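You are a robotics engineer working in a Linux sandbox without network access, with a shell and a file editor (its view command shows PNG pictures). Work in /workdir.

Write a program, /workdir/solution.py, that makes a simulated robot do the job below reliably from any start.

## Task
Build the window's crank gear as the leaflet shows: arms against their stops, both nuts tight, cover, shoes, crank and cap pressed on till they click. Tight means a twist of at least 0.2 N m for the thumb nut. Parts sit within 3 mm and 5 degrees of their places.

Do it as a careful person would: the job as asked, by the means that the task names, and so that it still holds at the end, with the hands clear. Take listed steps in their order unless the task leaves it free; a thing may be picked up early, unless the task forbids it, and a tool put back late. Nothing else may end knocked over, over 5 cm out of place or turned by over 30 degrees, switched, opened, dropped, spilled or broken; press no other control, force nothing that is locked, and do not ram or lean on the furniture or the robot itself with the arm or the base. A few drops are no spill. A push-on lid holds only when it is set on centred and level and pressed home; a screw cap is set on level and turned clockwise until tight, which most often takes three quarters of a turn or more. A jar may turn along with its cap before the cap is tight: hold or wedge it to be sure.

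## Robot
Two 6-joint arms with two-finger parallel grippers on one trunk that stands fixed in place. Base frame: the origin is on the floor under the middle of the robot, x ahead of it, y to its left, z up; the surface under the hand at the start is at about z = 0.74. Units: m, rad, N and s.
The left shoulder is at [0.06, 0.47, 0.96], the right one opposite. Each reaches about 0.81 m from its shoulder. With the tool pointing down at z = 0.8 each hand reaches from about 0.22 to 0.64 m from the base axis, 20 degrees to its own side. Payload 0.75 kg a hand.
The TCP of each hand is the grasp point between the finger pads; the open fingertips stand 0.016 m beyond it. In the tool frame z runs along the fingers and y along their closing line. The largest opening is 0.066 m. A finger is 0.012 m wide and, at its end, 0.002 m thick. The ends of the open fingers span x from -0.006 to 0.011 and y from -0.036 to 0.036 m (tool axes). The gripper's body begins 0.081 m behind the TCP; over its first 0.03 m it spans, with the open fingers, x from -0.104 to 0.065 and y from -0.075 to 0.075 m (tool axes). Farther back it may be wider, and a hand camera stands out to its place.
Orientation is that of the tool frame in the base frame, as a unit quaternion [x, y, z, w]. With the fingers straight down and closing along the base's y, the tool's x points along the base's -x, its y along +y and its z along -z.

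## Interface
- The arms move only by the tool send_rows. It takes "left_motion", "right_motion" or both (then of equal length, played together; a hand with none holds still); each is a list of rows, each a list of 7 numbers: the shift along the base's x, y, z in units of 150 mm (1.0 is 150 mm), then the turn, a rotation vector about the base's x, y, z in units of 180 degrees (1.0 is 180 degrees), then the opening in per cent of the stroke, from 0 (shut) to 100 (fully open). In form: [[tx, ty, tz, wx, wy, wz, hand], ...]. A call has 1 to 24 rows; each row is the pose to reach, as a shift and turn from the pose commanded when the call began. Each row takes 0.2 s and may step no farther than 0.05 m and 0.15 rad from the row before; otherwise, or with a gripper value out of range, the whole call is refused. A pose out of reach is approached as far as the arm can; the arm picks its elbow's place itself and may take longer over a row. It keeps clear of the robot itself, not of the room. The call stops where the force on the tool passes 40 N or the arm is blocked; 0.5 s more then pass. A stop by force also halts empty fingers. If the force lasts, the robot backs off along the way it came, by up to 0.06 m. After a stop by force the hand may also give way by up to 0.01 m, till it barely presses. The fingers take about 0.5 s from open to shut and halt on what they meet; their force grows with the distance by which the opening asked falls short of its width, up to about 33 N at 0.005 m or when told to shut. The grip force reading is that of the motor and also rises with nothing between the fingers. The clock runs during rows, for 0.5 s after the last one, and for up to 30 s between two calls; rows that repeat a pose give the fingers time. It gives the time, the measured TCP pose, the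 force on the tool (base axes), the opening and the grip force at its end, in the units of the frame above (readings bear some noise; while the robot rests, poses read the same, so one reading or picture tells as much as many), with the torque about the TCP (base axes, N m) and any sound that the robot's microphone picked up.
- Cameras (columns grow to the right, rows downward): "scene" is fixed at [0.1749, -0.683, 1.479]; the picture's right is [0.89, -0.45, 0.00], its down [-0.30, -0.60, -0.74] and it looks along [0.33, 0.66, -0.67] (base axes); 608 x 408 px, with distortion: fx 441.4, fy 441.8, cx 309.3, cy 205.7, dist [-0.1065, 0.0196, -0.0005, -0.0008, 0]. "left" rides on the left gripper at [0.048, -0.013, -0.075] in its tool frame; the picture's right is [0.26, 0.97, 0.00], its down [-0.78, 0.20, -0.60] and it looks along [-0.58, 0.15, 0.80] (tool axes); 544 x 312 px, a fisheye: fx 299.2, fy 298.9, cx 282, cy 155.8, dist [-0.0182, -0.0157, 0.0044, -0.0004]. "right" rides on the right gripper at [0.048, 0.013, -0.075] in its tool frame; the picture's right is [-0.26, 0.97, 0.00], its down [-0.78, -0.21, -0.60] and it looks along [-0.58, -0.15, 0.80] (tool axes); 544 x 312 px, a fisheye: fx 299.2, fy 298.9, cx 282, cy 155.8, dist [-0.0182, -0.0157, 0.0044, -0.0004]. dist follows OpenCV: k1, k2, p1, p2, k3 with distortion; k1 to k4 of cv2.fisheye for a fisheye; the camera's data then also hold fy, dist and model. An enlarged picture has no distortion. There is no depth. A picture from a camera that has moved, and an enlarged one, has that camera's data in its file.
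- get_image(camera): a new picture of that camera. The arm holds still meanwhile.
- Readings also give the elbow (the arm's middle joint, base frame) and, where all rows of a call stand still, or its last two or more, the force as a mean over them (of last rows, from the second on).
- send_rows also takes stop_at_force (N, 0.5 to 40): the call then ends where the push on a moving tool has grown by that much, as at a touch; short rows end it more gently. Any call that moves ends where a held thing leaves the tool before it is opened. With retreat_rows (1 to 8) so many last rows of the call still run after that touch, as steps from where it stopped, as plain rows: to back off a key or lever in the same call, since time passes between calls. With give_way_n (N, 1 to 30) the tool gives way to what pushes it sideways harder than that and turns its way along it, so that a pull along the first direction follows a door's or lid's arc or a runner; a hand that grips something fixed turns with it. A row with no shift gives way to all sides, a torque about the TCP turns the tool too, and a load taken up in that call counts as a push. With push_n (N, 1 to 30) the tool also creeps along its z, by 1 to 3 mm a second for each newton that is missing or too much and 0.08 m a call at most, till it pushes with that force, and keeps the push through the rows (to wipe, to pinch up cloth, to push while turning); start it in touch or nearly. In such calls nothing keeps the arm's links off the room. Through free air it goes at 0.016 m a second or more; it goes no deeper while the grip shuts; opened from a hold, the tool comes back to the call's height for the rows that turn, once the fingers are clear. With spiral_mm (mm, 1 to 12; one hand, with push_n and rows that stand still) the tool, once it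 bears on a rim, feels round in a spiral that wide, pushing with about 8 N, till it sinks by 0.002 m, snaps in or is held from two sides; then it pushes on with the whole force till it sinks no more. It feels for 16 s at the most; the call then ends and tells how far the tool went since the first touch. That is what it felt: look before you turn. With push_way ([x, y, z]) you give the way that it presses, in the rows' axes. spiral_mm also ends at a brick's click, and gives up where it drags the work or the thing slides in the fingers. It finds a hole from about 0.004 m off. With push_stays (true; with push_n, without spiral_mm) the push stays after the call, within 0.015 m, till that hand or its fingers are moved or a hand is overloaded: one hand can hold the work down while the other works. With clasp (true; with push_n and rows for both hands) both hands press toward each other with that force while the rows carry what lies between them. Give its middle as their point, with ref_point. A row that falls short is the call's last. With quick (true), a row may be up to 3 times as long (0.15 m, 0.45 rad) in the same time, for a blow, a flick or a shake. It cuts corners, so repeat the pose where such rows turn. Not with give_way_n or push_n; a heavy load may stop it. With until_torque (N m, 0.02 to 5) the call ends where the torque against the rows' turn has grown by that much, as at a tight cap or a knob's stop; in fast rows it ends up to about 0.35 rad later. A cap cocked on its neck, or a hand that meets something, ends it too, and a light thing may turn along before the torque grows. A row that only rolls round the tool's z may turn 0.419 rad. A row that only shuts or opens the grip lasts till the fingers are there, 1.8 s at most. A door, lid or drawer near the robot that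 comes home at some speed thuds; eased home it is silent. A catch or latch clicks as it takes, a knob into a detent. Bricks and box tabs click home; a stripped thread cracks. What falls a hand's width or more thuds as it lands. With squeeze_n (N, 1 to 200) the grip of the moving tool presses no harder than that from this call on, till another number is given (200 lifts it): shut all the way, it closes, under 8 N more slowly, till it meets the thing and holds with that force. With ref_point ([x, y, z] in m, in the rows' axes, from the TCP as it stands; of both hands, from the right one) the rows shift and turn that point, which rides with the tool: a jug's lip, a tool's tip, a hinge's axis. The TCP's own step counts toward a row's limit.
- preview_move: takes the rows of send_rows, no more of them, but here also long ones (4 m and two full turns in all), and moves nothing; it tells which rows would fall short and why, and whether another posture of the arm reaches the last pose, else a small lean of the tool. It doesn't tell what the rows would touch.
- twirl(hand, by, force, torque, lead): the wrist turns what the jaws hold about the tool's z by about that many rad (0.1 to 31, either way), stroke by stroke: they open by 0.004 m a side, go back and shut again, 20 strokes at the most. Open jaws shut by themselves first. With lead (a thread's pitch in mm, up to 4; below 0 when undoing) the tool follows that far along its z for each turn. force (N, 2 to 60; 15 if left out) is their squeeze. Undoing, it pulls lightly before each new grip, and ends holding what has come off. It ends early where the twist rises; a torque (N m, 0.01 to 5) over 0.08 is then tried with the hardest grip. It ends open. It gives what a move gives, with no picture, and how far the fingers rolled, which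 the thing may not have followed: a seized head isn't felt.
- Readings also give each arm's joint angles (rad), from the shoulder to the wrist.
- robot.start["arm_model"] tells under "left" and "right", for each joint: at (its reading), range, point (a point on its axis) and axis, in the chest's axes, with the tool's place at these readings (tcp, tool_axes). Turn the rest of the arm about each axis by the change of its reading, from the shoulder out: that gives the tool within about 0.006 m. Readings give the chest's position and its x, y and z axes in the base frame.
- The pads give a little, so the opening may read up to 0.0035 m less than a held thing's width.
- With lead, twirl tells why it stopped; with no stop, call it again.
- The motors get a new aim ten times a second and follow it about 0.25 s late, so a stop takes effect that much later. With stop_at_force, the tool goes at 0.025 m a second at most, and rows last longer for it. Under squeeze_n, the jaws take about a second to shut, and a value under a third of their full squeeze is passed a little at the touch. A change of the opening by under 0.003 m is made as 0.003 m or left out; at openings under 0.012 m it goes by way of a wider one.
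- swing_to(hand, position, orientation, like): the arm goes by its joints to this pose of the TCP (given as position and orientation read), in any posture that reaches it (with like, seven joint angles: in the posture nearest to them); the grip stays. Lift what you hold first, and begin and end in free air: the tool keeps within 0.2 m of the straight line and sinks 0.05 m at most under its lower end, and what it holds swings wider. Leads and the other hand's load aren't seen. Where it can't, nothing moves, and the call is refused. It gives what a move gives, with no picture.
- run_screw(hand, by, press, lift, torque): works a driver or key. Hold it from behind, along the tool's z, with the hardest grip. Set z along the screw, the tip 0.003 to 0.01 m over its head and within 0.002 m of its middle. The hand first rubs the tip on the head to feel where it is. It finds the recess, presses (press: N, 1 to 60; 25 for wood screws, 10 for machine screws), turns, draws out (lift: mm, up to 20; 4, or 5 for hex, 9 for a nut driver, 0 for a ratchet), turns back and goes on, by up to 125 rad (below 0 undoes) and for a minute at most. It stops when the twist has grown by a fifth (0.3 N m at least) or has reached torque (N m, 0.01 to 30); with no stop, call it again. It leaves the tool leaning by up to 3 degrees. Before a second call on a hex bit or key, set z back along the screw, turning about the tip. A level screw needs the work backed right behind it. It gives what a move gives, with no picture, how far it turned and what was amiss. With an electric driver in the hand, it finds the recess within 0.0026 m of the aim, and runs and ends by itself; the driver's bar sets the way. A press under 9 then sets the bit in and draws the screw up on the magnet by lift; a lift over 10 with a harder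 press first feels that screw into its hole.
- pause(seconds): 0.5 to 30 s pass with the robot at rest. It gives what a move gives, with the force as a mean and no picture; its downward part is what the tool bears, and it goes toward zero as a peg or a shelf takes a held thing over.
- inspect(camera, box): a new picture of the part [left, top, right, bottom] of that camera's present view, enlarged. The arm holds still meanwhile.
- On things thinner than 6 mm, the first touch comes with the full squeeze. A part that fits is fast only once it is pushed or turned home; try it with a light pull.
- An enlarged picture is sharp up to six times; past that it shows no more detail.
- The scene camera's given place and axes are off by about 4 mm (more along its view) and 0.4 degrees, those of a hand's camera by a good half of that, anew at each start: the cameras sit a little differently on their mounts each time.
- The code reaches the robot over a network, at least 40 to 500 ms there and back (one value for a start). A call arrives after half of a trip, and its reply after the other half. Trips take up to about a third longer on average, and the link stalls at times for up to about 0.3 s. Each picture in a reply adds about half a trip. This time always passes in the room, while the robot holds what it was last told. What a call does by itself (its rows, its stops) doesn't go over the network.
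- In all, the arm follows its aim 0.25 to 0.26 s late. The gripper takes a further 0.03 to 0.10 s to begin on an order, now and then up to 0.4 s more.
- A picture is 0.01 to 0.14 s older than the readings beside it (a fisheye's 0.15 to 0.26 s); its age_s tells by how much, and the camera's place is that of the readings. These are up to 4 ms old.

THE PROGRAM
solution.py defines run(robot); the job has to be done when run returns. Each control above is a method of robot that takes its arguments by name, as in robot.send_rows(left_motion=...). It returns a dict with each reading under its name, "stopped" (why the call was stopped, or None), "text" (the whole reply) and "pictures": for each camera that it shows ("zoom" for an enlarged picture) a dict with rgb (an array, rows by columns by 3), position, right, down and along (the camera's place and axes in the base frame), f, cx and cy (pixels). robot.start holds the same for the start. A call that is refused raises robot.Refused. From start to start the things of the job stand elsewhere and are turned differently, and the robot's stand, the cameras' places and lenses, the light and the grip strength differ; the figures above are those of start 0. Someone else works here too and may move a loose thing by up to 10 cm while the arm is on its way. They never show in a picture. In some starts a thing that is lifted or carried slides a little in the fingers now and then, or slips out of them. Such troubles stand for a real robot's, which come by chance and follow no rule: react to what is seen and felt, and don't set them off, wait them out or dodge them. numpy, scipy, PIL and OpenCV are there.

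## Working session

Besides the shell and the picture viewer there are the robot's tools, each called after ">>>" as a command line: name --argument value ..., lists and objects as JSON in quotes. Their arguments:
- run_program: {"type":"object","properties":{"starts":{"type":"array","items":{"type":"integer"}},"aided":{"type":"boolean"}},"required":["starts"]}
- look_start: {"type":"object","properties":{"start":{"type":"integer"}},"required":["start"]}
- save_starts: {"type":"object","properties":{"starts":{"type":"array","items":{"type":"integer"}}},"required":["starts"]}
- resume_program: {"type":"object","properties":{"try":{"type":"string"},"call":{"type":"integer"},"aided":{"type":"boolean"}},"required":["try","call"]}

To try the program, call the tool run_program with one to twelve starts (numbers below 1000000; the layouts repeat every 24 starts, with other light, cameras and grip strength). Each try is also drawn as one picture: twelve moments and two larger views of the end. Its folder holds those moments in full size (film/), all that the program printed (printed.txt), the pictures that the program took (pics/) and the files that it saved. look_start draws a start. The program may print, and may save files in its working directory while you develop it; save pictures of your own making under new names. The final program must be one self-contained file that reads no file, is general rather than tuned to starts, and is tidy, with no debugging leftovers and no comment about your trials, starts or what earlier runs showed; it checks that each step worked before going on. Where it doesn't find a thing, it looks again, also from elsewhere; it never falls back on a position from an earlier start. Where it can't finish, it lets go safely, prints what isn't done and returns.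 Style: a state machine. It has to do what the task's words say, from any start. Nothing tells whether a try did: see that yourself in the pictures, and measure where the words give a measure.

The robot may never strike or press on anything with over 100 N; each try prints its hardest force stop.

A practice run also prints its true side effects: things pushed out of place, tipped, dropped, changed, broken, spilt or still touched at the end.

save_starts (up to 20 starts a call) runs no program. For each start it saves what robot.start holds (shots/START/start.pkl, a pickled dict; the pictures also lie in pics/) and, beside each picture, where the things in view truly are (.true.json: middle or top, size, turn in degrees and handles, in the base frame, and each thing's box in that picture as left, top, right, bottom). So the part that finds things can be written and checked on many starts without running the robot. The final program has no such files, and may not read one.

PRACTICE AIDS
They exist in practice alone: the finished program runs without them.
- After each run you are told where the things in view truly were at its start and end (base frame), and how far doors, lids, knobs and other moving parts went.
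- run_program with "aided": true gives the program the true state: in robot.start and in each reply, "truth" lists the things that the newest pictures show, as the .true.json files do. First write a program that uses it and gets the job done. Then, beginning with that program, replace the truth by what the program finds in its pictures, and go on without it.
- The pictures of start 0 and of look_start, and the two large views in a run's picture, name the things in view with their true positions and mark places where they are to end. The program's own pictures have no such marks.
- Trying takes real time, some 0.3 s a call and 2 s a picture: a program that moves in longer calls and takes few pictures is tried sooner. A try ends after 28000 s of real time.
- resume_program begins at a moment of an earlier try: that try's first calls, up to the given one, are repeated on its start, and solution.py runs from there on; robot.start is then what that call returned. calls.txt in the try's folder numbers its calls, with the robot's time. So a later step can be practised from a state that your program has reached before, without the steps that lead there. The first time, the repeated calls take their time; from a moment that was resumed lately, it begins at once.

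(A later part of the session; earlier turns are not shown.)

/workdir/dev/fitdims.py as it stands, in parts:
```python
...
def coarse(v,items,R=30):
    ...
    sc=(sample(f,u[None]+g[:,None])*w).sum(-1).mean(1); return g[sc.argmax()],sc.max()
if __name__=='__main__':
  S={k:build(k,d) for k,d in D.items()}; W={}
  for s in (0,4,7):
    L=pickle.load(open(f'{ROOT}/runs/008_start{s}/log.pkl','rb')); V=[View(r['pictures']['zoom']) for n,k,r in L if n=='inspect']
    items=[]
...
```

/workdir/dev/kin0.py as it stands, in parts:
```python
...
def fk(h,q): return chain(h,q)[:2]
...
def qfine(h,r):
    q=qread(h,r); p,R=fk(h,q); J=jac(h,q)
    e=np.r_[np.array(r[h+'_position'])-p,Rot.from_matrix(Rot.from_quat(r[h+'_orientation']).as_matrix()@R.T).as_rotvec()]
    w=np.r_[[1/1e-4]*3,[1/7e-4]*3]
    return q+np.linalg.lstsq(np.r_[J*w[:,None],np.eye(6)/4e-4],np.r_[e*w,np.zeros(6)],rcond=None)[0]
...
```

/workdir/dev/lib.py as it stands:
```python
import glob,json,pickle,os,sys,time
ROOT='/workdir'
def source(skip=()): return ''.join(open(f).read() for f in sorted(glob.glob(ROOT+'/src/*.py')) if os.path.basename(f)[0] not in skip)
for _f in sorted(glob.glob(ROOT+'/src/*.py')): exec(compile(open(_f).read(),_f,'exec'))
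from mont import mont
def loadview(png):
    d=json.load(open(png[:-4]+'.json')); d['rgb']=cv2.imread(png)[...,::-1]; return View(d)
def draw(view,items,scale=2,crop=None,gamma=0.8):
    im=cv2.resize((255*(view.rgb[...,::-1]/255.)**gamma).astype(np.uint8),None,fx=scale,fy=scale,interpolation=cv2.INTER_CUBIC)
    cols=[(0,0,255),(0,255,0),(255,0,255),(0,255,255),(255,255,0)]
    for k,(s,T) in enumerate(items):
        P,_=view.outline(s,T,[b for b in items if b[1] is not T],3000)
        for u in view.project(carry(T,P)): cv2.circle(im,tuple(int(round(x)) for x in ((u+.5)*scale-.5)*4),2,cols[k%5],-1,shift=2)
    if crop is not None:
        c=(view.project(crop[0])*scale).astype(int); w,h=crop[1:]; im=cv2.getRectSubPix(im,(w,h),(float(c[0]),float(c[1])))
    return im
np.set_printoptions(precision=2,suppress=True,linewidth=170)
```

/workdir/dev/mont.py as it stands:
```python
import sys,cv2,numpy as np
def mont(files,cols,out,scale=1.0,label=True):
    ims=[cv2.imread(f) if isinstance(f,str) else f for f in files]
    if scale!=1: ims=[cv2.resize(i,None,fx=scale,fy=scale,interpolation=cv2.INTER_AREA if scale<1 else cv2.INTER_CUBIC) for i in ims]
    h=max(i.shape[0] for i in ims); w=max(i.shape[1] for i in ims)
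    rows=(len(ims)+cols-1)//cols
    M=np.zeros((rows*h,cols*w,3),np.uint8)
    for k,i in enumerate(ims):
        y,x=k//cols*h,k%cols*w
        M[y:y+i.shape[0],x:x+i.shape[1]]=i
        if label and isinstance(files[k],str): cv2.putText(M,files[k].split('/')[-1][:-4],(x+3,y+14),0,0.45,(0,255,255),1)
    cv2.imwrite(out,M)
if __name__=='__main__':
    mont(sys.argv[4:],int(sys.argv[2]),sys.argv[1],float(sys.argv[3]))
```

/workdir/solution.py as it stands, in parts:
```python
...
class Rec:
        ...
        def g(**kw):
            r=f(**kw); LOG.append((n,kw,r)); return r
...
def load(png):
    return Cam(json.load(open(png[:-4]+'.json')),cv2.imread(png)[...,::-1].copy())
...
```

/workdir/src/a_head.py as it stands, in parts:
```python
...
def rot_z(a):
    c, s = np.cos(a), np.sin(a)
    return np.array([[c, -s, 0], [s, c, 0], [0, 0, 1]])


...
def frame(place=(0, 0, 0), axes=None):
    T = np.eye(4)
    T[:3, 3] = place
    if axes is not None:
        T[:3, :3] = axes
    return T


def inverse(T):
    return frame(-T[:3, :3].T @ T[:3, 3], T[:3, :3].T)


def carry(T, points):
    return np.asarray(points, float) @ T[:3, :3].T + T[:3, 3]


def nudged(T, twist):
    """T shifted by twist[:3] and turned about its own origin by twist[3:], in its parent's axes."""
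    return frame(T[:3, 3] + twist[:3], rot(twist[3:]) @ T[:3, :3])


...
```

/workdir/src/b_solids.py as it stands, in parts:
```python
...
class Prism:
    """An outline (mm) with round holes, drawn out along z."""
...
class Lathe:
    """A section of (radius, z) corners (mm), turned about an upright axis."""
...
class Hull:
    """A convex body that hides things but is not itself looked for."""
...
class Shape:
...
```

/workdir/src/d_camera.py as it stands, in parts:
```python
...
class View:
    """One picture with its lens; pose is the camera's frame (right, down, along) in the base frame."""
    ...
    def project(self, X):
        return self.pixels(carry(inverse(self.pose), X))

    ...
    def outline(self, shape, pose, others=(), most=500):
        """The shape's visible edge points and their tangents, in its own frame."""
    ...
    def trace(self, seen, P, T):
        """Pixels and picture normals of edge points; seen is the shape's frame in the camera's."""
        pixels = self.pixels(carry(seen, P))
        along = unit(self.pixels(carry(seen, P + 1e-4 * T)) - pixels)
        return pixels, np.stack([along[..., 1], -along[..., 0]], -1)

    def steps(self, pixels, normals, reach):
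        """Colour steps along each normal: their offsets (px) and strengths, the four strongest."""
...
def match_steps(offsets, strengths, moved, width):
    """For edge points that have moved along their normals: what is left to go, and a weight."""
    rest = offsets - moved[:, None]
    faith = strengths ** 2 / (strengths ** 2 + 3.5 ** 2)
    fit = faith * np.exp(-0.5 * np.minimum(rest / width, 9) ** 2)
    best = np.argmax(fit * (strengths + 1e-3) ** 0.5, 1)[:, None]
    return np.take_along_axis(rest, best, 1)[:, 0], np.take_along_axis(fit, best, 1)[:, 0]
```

View /tmp/m.png

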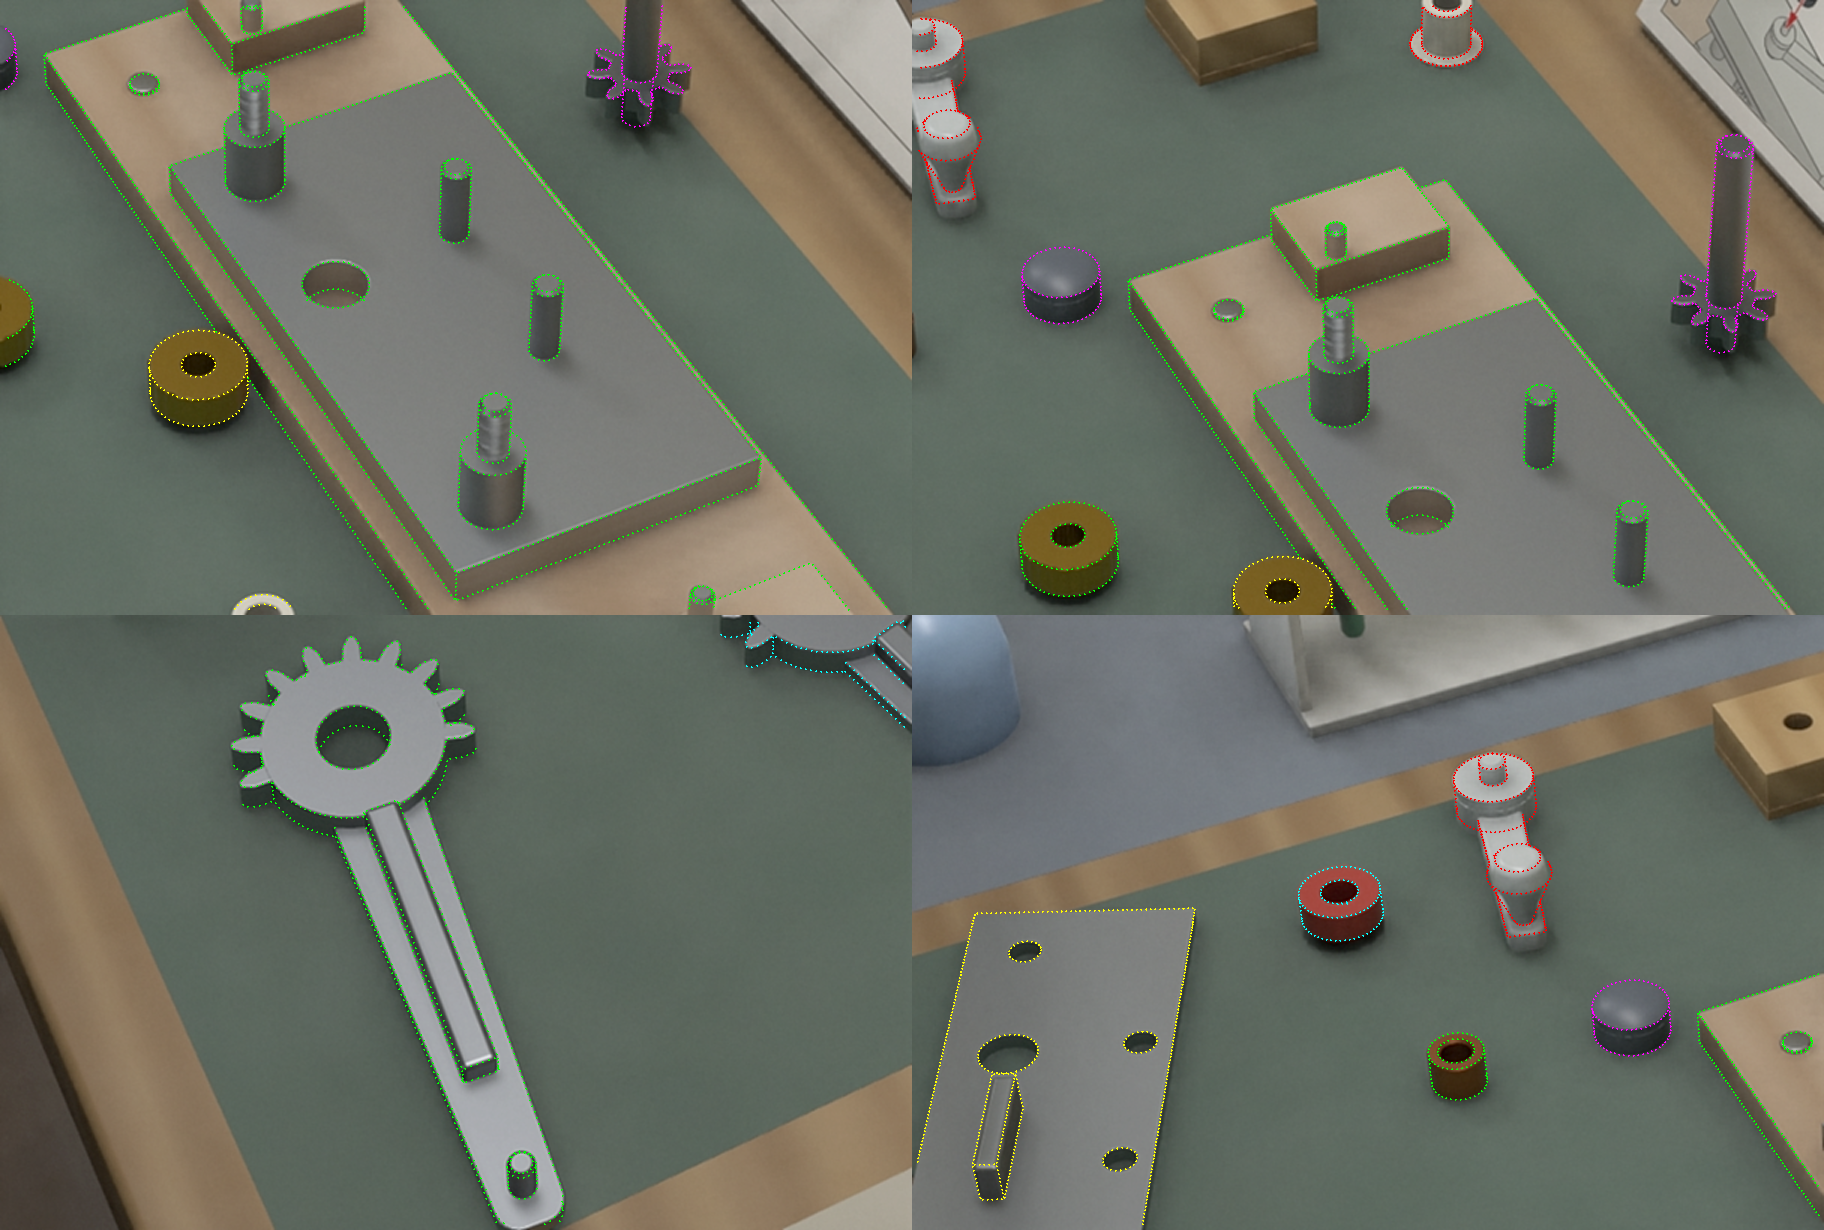

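```bash
cd /workdir
cat > src/c_shapes.py <<'EOF'


# ---------------------------------------------------------------- the kit (mm, each thing's foot at z = 0)

PIVOT, POST, BORE, STOP = (24.4, 14), (66, -24), (-20.85, -22.8), (122, 2.2)
PLATE_TOP = 22


def jig_shape():
    solids = [Prism(box(-150, 150, -49.1, 50.7), 0, 12),
              Prism(box(-81.8, 81.8, -42, 43.8), 12, PLATE_TOP, [(*BORE, 8.7)])]
    for s in (1, -1):
        solids += [Lathe(rod(3.95, PLATE_TOP, 45.5, 0.8), s * PIVOT[0], PIVOT[1]),
                   Lathe(rod(7.95, PLATE_TOP, 41.2), s * POST[0], POST[1]),
                   Lathe(rod(3.9, 41.2, 58, 0.8), s * POST[0], POST[1]),
                   Prism(box(*sorted([s * 118.1, s * 147.9]), -5.9, 35.7), 12, 23.5),
                   Lathe(rod(2.9, 23.5, 32.9, 0.6), s * STOP[0], STOP[1]),
                   Lathe(rod(4.05, 12, 12.8), s * 125.1, -29.5)]
    return Shape(*solids)


def finger_shape(opening):
    """Both fingers and their carriage in the tool's frame."""
    corners = np.array([(-5, 0, 17), (6, 0, 17), (-5, 3, 17), (6, 3, 17), (-30, 0, -56), (30, 0, -56),
                        (-30, 22, -42), (30, 22, -42), (-30, 22, -76), (30, 22, -76)]) * MM
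    return Shape(*(Hull((corners + [0, opening / 2, 0]) * [1, s, 1]) for s in (1, -1)))
EOF
cat > dev/handcal.py <<'EOF'
from lib import *
import kin0
from fitdims import coarse
JIGS={0:(.53885,-.03953),4:(.53908,-.08915),7:(.53899,.06123)}
J=jig_shape()
def track(v,T,sig=(.01,.05)):
    T0=v.pose.copy()
    for width in (8,6,4,3,2,1.5,1,1):
        P,Tn=v.outline(J,T,(),900); k=P[:,2]>5e-4; P,Tn=P[k],Tn[k]; X=carry(T,P)
        if len(P)<40: return 0,0,None
        u,n=v.trace(inverse(v.pose)@T,P,Tn); G=np.stack([((v.project(X+a*1e-5)-u)*n).sum(1)/1e-5 for a in np.eye(3)],1)
        A=np.c_[-G,-np.cross(X-v.pose[:3,3],G)]; off,st=v.steps(u,n,2.5*width); x=np.zeros(6); sg=np.repeat(sig,3)
        for _ in range(3):
            r,w=match_steps(off,st,A@x,width); H=A.T@(A*w[:,None])/max(width,1)**2+np.diag(sg**-2.)
            x+=np.linalg.solve(H,A.T@(r*w)/max(width,1)**2+(gap(T0,v.pose)-x)/sg**2)
        v.pose=nudged(v.pose,x)
    return w.mean(),len(P),np.linalg.inv(H)
if __name__=='__main__':
  out=[]; ims=[]
  for s in (0,4,7):
    L=pickle.load(open(f'{ROOT}/runs/007_start{s}/log.pkl','rb')); T=frame([*JIGS[s],TABLE],rot_z(-np.pi/2))
    for i,(n,k,r) in enumerate(L):
        if n!='get_image': continue
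        h=k['camera']; v=View(r['pictures'][h]); rd=L[i-1][2]; q=kin0.qfine(h,rd); tool=frame(*kin0.fk(h,q)); read=v.pose.copy()
        mount=inverse(tool)@read; v.blockers=[(finger_shape(.066),inverse(mount))]; best=None
        if len(v.outline(J,T)[0])<60: continue
        for a in (-.04,0,.04):
            v.pose=read@frame(axes=rot_z(a)); g,sc=coarse(v,[(J,T)],30)
            if best is None or sc>best[0]: best=(sc,v.pose@frame(axes=rot([g[1]/300,-g[0]/300,0])))
        v.pose=best[1]; f,N,C=track(v,T)
        if C is None: continue
        d=gap(v.pose@inverse(mount),tool)
        out.append(dict(s=s,h=h,q=q,cam=v.pose,read=read,C=C,f=f,N=N,i=i,cmd=L[i-1][1]['cmd'],mount=mount))
        if s==0: print(s,h,i,q,f'{f:.2f}',N,d[:3]*1e3,np.degrees(d[3:]),np.sqrt(np.diag(C))[:3].max().round(4))
        if len(out)%9==1: ims.append(draw(v,[(J,T)],1.1))
  pickle.dump(out,open(ROOT+'/dev/handcal.pkl','wb')); mont(ims[:9],3,'/tmp/m.png')
EOF
cd dev; time python3 handcal.py
```

```text
0 right 36 [0.68 0.94 0.84 0.09 1.19 0.06] 0.79 837 [ 3.07 -1.43 -1.46] [0.37 0.53 1.45] 0.0002
0 right 38 [ 0.71  0.85  1.07  0.43  0.71 -1.3 ] 0.85 640 [1.84 1.59 0.52] [0.12 0.4  1.6 ] 0.0003
0 right 40 [ 0.6   0.8   0.96  0.14  1.16 -0.48] 0.79 900 [ 3.02  0.28 -1.19] [0.34 0.66 1.51] 0.0003
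0 right 42 [ 0.75  0.87  0.99  0.07  1.04 -0.08] 0.81 858 [ 3.49 -0.49 -1.19] [0.16 0.61 1.36] 0.0002
0 right 44 [ 0.75  0.87  0.99  0.07  1.05 -0.06] 0.80 857 [ 3.83 -0.52 -1.  ] [0.18 0.63 1.38] 0.0002
0 right 46 [ 0.74  0.9   0.98  0.06  1.06 -0.08] 0.78 857 [ 3.38 -0.63 -1.27] [0.21 0.7  1.38] 0.0001
0 right 48 [ 0.68  0.64  1.33  0.33  0.57 -0.31] 0.81 504 [ 4.17 -0.28  0.01] [-0.1   0.    1.32] 0.0007
0 right 50 [ 0.72  0.76  1.27  0.03  0.58 -0.29] 0.77 641 [ 4.04 -0.09 -0.65] [-0.28  0.24  1.17] 0.0003
0 right 52 [ 0.8   0.71  1.36 -0.47  0.56  0.88] 0.81 900 [ 5.48 -3.78 -1.14] [-0.7   0.21  0.72] 0.0001
0 right 54 [ 0.79  0.6   1.51 -0.43  0.55  0.17] 0.75 685 [ 4.96 -1.35 -0.75] [-0.58  0.44  0.85] 0.0003
0 right 56 [ 0.79  0.58  1.52 -0.43  0.56  0.18] 0.77 661 [ 5.05 -1.68 -0.77] [-0.62  0.39  0.84] 0.0003
0 right 58 [ 0.78  0.6   1.51 -0.43  0.55  0.17] 0.74 648 [ 4.93 -1.49 -0.69] [-0.57  0.36  0.9 ] 0.0003
0 right 60 [ 0.77  0.68  1.4  -0.23  0.63  0.65] 0.81 887 [ 4.77 -3.   -1.36] [-0.44  0.49  1.  ] 0.0002
0 right 62 [0.72 0.86 0.86 0.02 1.   0.3 ] 0.80 742 [ 3.44 -2.28 -1.53] [-0.06  0.13  1.33] 0.0004
0 right 64 [ 0.92  0.82  1.06 -0.49  0.78  1.09] 0.82 878 [ 5.25 -4.35 -0.88] [-0.7   0.18  0.76] 0.0002
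0 right 66 [ 0.89  0.8   1.   -0.03  0.76 -0.27] 0.87 328 [3.8  0.02 2.06] [-0.73  0.73  1.18] 0.0013
0 right 68 [ 0.88  0.8   1.   -0.02  0.76 -0.28] 0.87 328 [ 3.83 -0.53  1.64] [-0.55  0.68  1.23] 0.0013
0 right 70 [ 0.87  0.81  1.   -0.02  0.76 -0.29] 0.86 358 [ 3.44 -0.32  1.41] [-0.58  0.67  1.16] 0.0012
0 right 73 [0.83 0.83 0.86 0.09 1.13 2.05] 0.82 808 [ 0.97 -4.6  -2.72] [-0.32  0.46  1.36] 0.0005
0 right 75 [ 0.81  0.65  1.18 -0.18  0.86  2.83] 0.87 797 [-0.46 -4.65 -3.1 ] [-0.62  0.42  0.98] 0.0005
0 right 77 [0.67 0.77 1.13 0.05 0.83 2.57] 0.85 900 [-0.77 -3.64 -3.  ] [-0.39  0.53  1.15] 0.0003
0 right 79 [0.7  0.9  0.85 0.19 0.98 2.3 ] 0.84 900 [-0.56 -3.82 -2.73] [-0.18  0.15  1.3 ] 0.0003
0 right 81 [0.7  0.9  0.86 0.2  0.98 2.3 ] 0.83 900 [-0.68 -4.09 -2.83] [-0.14  0.16  1.32] 0.0003
0 right 83 [0.7  0.92 0.85 0.19 0.97 2.29] 0.83 900 [-0.65 -4.04 -2.81] [-0.17  0.14  1.3 ] 0.0003
0 right 85 [0.64 0.82 1.   0.26 0.9  1.89] 0.82 900 [ 0.3  -4.   -2.75] [-0.09  0.11  1.28] 0.0004
0 right 87 [ 0.66  0.76  0.97 -0.05  1.09  2.74] 0.86 900 [-1.27 -4.18 -2.62] [-0.41  0.72  1.21] 0.0005
0 right 89 [ 0.77  0.76  1.16 -0.23  0.62  2.8 ] 0.84 900 [ 0.52 -4.6  -3.63] [-0.79  0.22  0.73] 0.0003
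0 left 95 [-0.86  0.9   0.95  0.51  0.84 -0.57] 0.71 556 [2.41 5.44 0.71] [1.5  1.25 0.8 ] 0.0005
0 left 97 [-0.72  0.79  1.1  -0.26  0.87  0.58] 0.75 838 [0.17 2.34 0.84] [ 0.95  2.02 -0.84] 0.0003
0 left 99 [-0.8   1.03  0.76 -0.37  0.93  0.61] 0.76 816 [0.2  2.72 1.1 ] [ 1.02  1.95 -1.07] 0.0002
0 left 101 [-0.86  0.84  1.17 -0.02  0.58  0.62] 0.75 809 [ 1.06  3.66 -0.39] [ 1.41  2.04 -0.35] 0.0003
0 left 103 [-0.86  0.82  1.17 -0.01  0.59  0.61] 0.78 810 [ 1.1   3.55 -0.3 ] [ 1.41  1.98 -0.34] 0.0003
0 left 105 [-0.87  0.82  1.16 -0.02  0.59  0.6 ] 0.78 811 [ 1.01  3.25 -0.07] [ 1.36  1.91 -0.32] 0.0003
0 left 107 [-0.85  0.74  1.13  0.22  0.94 -0.4 ] 0.76 824 [2.23 4.91 0.69] [ 1.1   1.7  -0.05] 0.0004
0 left 109 [-0.73  0.8   1.22 -0.19  0.54  0.09] 0.69 841 [ 1.15  2.09 -0.75] [ 0.94  1.9  -0.83] 0.0002
0 left 111 [-0.83  0.9   1.    0.33  0.8  -0.05] 0.69 591 [1.91 4.76 0.35] [1.22 1.56 0.31] 0.0002
0 left 113 [-0.83  0.99  0.65  0.01  0.85  0.3 ] 0.81 457 [ 1.19  4.23 -1.05] [ 1.34  1.91 -0.23] 0.0007
0 left 115 [-0.82  0.99  0.66  0.01  0.84  0.3 ] 0.80 496 [ 1.17  4.06 -1.48] [ 1.26  1.96 -0.25] 0.0006
0 left 117 [-0.82  1.    0.65 -0.01  0.84  0.3 ] 0.79 527 [ 1.59  4.18 -1.37] [ 1.21  2.01 -0.38] 0.0006
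0 left 119 [-0.88  0.91  1.07  0.29  0.58 -0.07] 0.71 788 [ 3.03  4.58 -1.02] [1.43 1.51 0.16] 0.0002
0 left 121 [-0.81  1.07  0.69  0.08  0.86  0.25] 0.66 503 [1.03 4.01 0.64] [ 1.35  1.85 -0.1 ] 0.0003
0 left 123 [-0.74  0.99  0.6  -0.16  1.27  0.33] 0.71 856 [1.32 4.13 0.53] [ 0.99  2.25 -0.76] 0.0003
0 left 125 [-0.88  0.81  1.03  0.27  0.97 -1.16] 0.72 864 [2.95 5.68 1.14] [1.34 1.51 0.17] 0.0003
0 left 127 [-0.88  0.8   1.03  0.27  0.98 -1.15] 0.71 865 [3.2  5.65 1.47] [1.31 1.54 0.14] 0.0003
0 left 129 [-0.88  0.81  1.04  0.27  0.96 -1.17] 0.74 859 [3.12 5.75 1.11] [1.34 1.48 0.14] 0.0003
0 left 132 [-0.78  0.73  0.99  0.05  1.07 -2.91] 0.78 791 [1.22 4.88 0.16] [ 2.02  1.8  -0.05] 0.0008
0 left 134 [-0.87  0.9   0.8  -0.14  0.87 -2.22] 0.73 805 [ 2.05  5.97 -0.76] [ 1.49  1.71 -0.5 ] 0.0005
0 left 136 [-0.74  0.78  1.06 -0.34  0.87 -1.9 ] 0.76 808 [ 0.92  4.27 -0.92] [ 1.4   1.56 -0.92] 0.0005
0 left 138 [-0.83  0.84  0.92  0.3   0.85 -2.94] 0.81 900 [ 1.71  6.66 -1.07] [1.64 1.37 0.5 ] 0.0004
0 left 140 [-0.83  0.84  0.9   0.3   0.86 -2.94] 0.81 900 [ 1.93  6.79 -1.34] [1.64 1.43 0.5 ] 0.0005
0 left 142 [-0.84  0.86  0.88  0.29  0.86 -2.95] 0.82 900 [ 2.15  6.58 -1.26] [1.71 1.45 0.46] 0.0004
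0 left 144 [-0.77  0.85  0.91  0.13  0.82 -2.77] 0.81 900 [ 1.51  6.15 -1.78] [1.58 1.67 0.15] 0.0004
0 left 146 [-0.77  0.87  0.97 -0.07  0.79 -2.6 ] 0.80 900 [ 0.78  5.64 -0.72] [ 1.44  1.56 -0.29] 0.0003
0 left 148 [-0.74  0.83  0.98 -0.17  0.91 -2.05] 0.78 900 [ 1.07  5.22 -0.24] [ 1.23  1.61 -0.53] 0.0004
real	0m33.797s
user	0m33.906s
sys	0m1.522s
```

View /tmp/m.png

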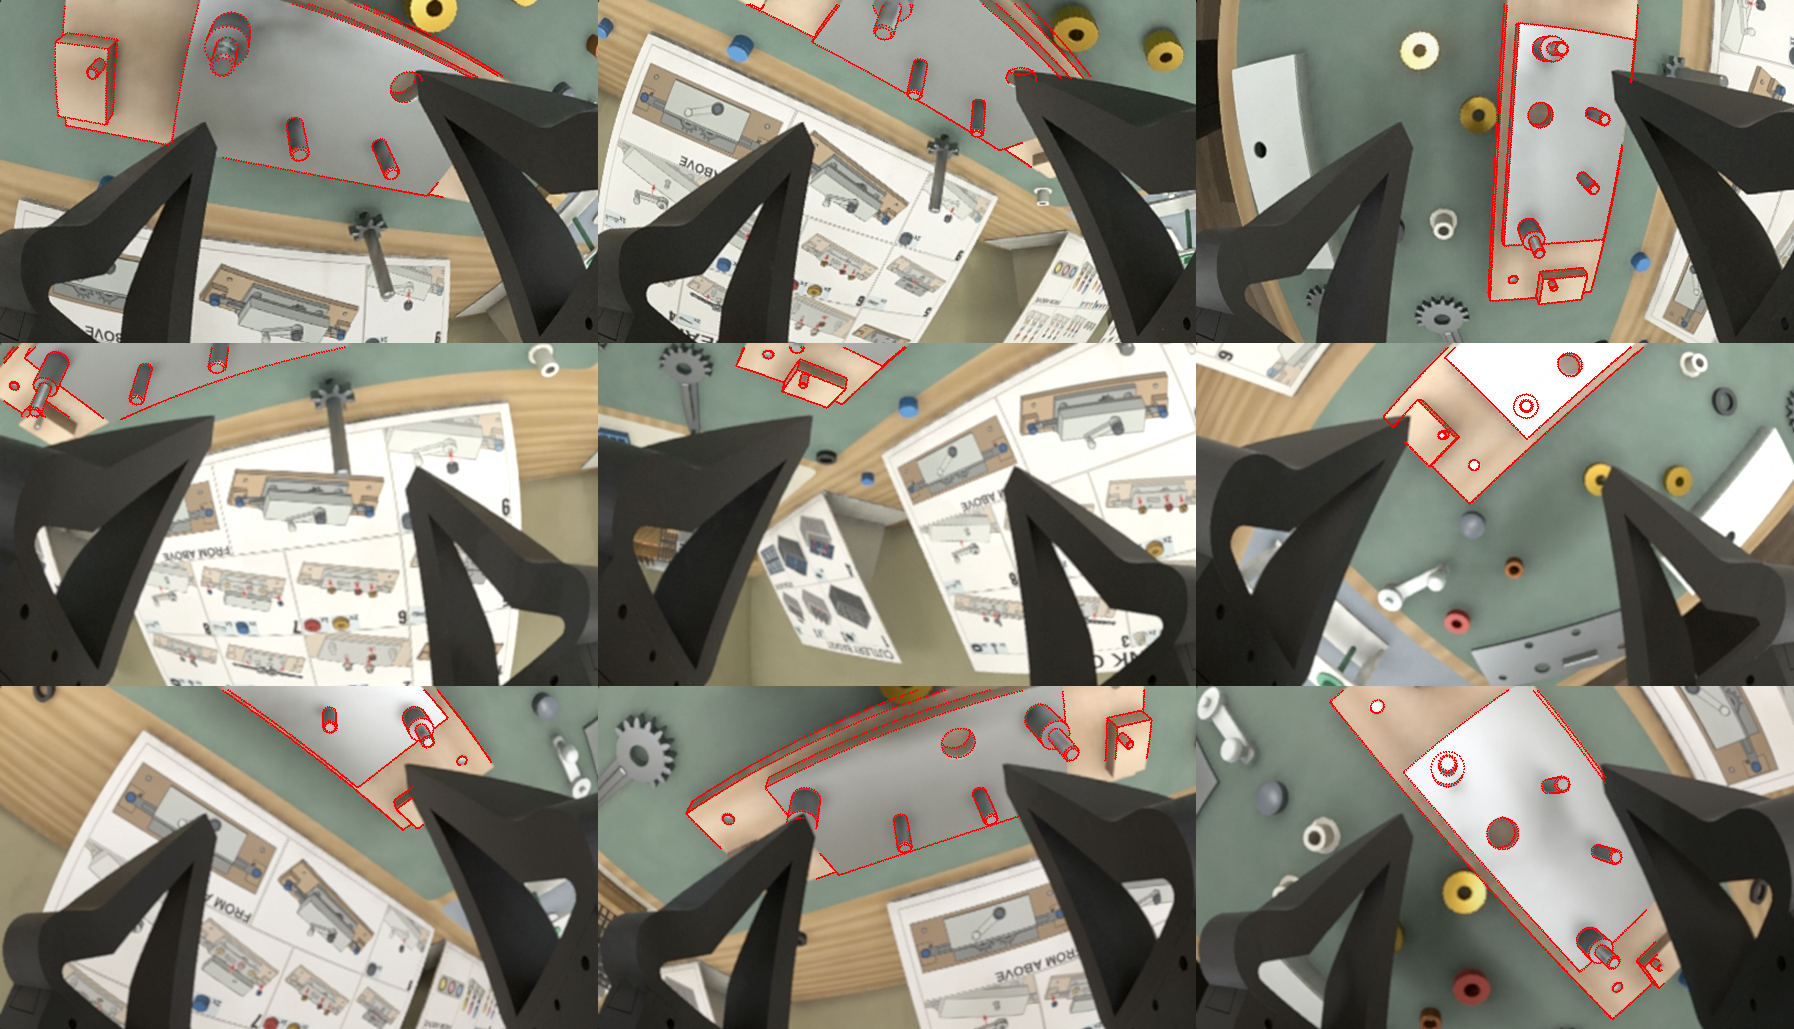

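```bash
cd /workdir && ls -la . src dev runs && wc -l src/*.py dev/*.py
```

```text
.:
total 44
drwxr-xr-x  8 agent agent 4096 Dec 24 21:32 .
drwxr-xr-x 22 root  root  4096 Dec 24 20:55 ..
drwxr-xr-x  2 agent agent 4096 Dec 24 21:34 dev
drwxr-xr-x  2 agent agent 4096 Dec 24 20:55 pics
drwxr-xr-x 15 agent agent 4096 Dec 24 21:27 runs
drwxr-xr-x 14 agent agent 4096 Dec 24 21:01 shots
-rw-r--r--  1 agent agent 6695 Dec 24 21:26 solution.py
drwxr-xr-x  2 agent agent 4096 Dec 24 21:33 src
drwxr-xr-x  3 agent agent 4096 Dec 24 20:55 start0

dev:
total 212
drwxr-xr-x 2 agent agent   4096 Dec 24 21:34 .
drwxr-xr-x 8 agent agent   4096 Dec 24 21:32 ..
-rw-r--r-- 1 agent agent   1813 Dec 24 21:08 base0.py
-rw-r--r-- 1 agent agent   1682 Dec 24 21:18 base1.py
-rw-r--r-- 1 agent agent   1802 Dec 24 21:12 cam0.py
-rw-r--r-- 1 agent agent  15640 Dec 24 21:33 dims.pkl
-rw-r--r-- 1 agent agent   3776 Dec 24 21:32 dims.py
-rw-r--r-- 1 agent agent   4817 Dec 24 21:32 fitdims.py
-rw-r--r-- 1 agent agent 149525 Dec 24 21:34 handcal.pkl
-rw-r--r-- 1 agent agent   2056 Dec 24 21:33 handcal.py
-rw-r--r-- 1 agent agent   1982 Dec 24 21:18 kin0.py
-rw-r--r-- 1 agent agent   1116 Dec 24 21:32 lib.py
-rw-r--r-- 1 agent agent    765 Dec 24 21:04 mont.py

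runs:
total 60
drwxr-xr-x 15 agent agent 4096 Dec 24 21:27 .
drwxr-xr-x  8 agent agent 4096 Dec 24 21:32 ..
drwxr-xr-x  4 agent agent 4096 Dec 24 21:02 002_start0
drwxr-xr-x  4 agent agent 4096 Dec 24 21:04 003_start0
drwxr-xr-x  4 agent agent 4096 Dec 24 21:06 004_start0
drwxr-xr-x  4 agent agent 4096 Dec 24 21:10 005_start0
drwxr-xr-x  4 agent agent 4096 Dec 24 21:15 006_start0
drwxr-xr-x  4 agent agent 4096 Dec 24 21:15 006_start4
drwxr-xr-x  4 agent agent 4096 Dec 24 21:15 006_start7
drwxr-xr-x  4 agent agent 4096 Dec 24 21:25 007_start0
drwxr-xr-x  4 agent agent 4096 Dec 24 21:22 007_start4
drwxr-xr-x  4 agent agent 4096 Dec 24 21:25 007_start7
drwxr-xr-x  4 agent agent 4096 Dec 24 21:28 008_start0
drwxr-xr-x  4 agent agent 4096 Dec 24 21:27 008_start4
drwxr-xr-x  4 agent agent 4096 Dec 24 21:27 008_start7

src:
total 32
drwxr-xr-x 2 agent agent 4096 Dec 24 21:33 .
drwxr-xr-x 8 agent agent 4096 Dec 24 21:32 ..
-rw-r--r-- 1 agent agent 1743 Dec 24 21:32 a_head.py
-rw-r--r-- 1 agent agent 7241 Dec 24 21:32 b_solids.py
-rw-r--r-- 1 agent agent 1241 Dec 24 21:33 c_shapes.py
-rw-r--r-- 1 agent agent 4857 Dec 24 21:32 d_camera.py
   82 src/a_head.py
  170 src/b_solids.py
   26 src/c_shapes.py
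   96 src/d_camera.py
   33 dev/base0.py
   29 dev/base1.py
   33 dev/cam0.py
   45 dev/dims.py
   67 dev/fitdims.py
   36 dev/handcal.py
   33 dev/kin0.py
   17 dev/lib.py
   14 dev/mont.py
  681 total
```

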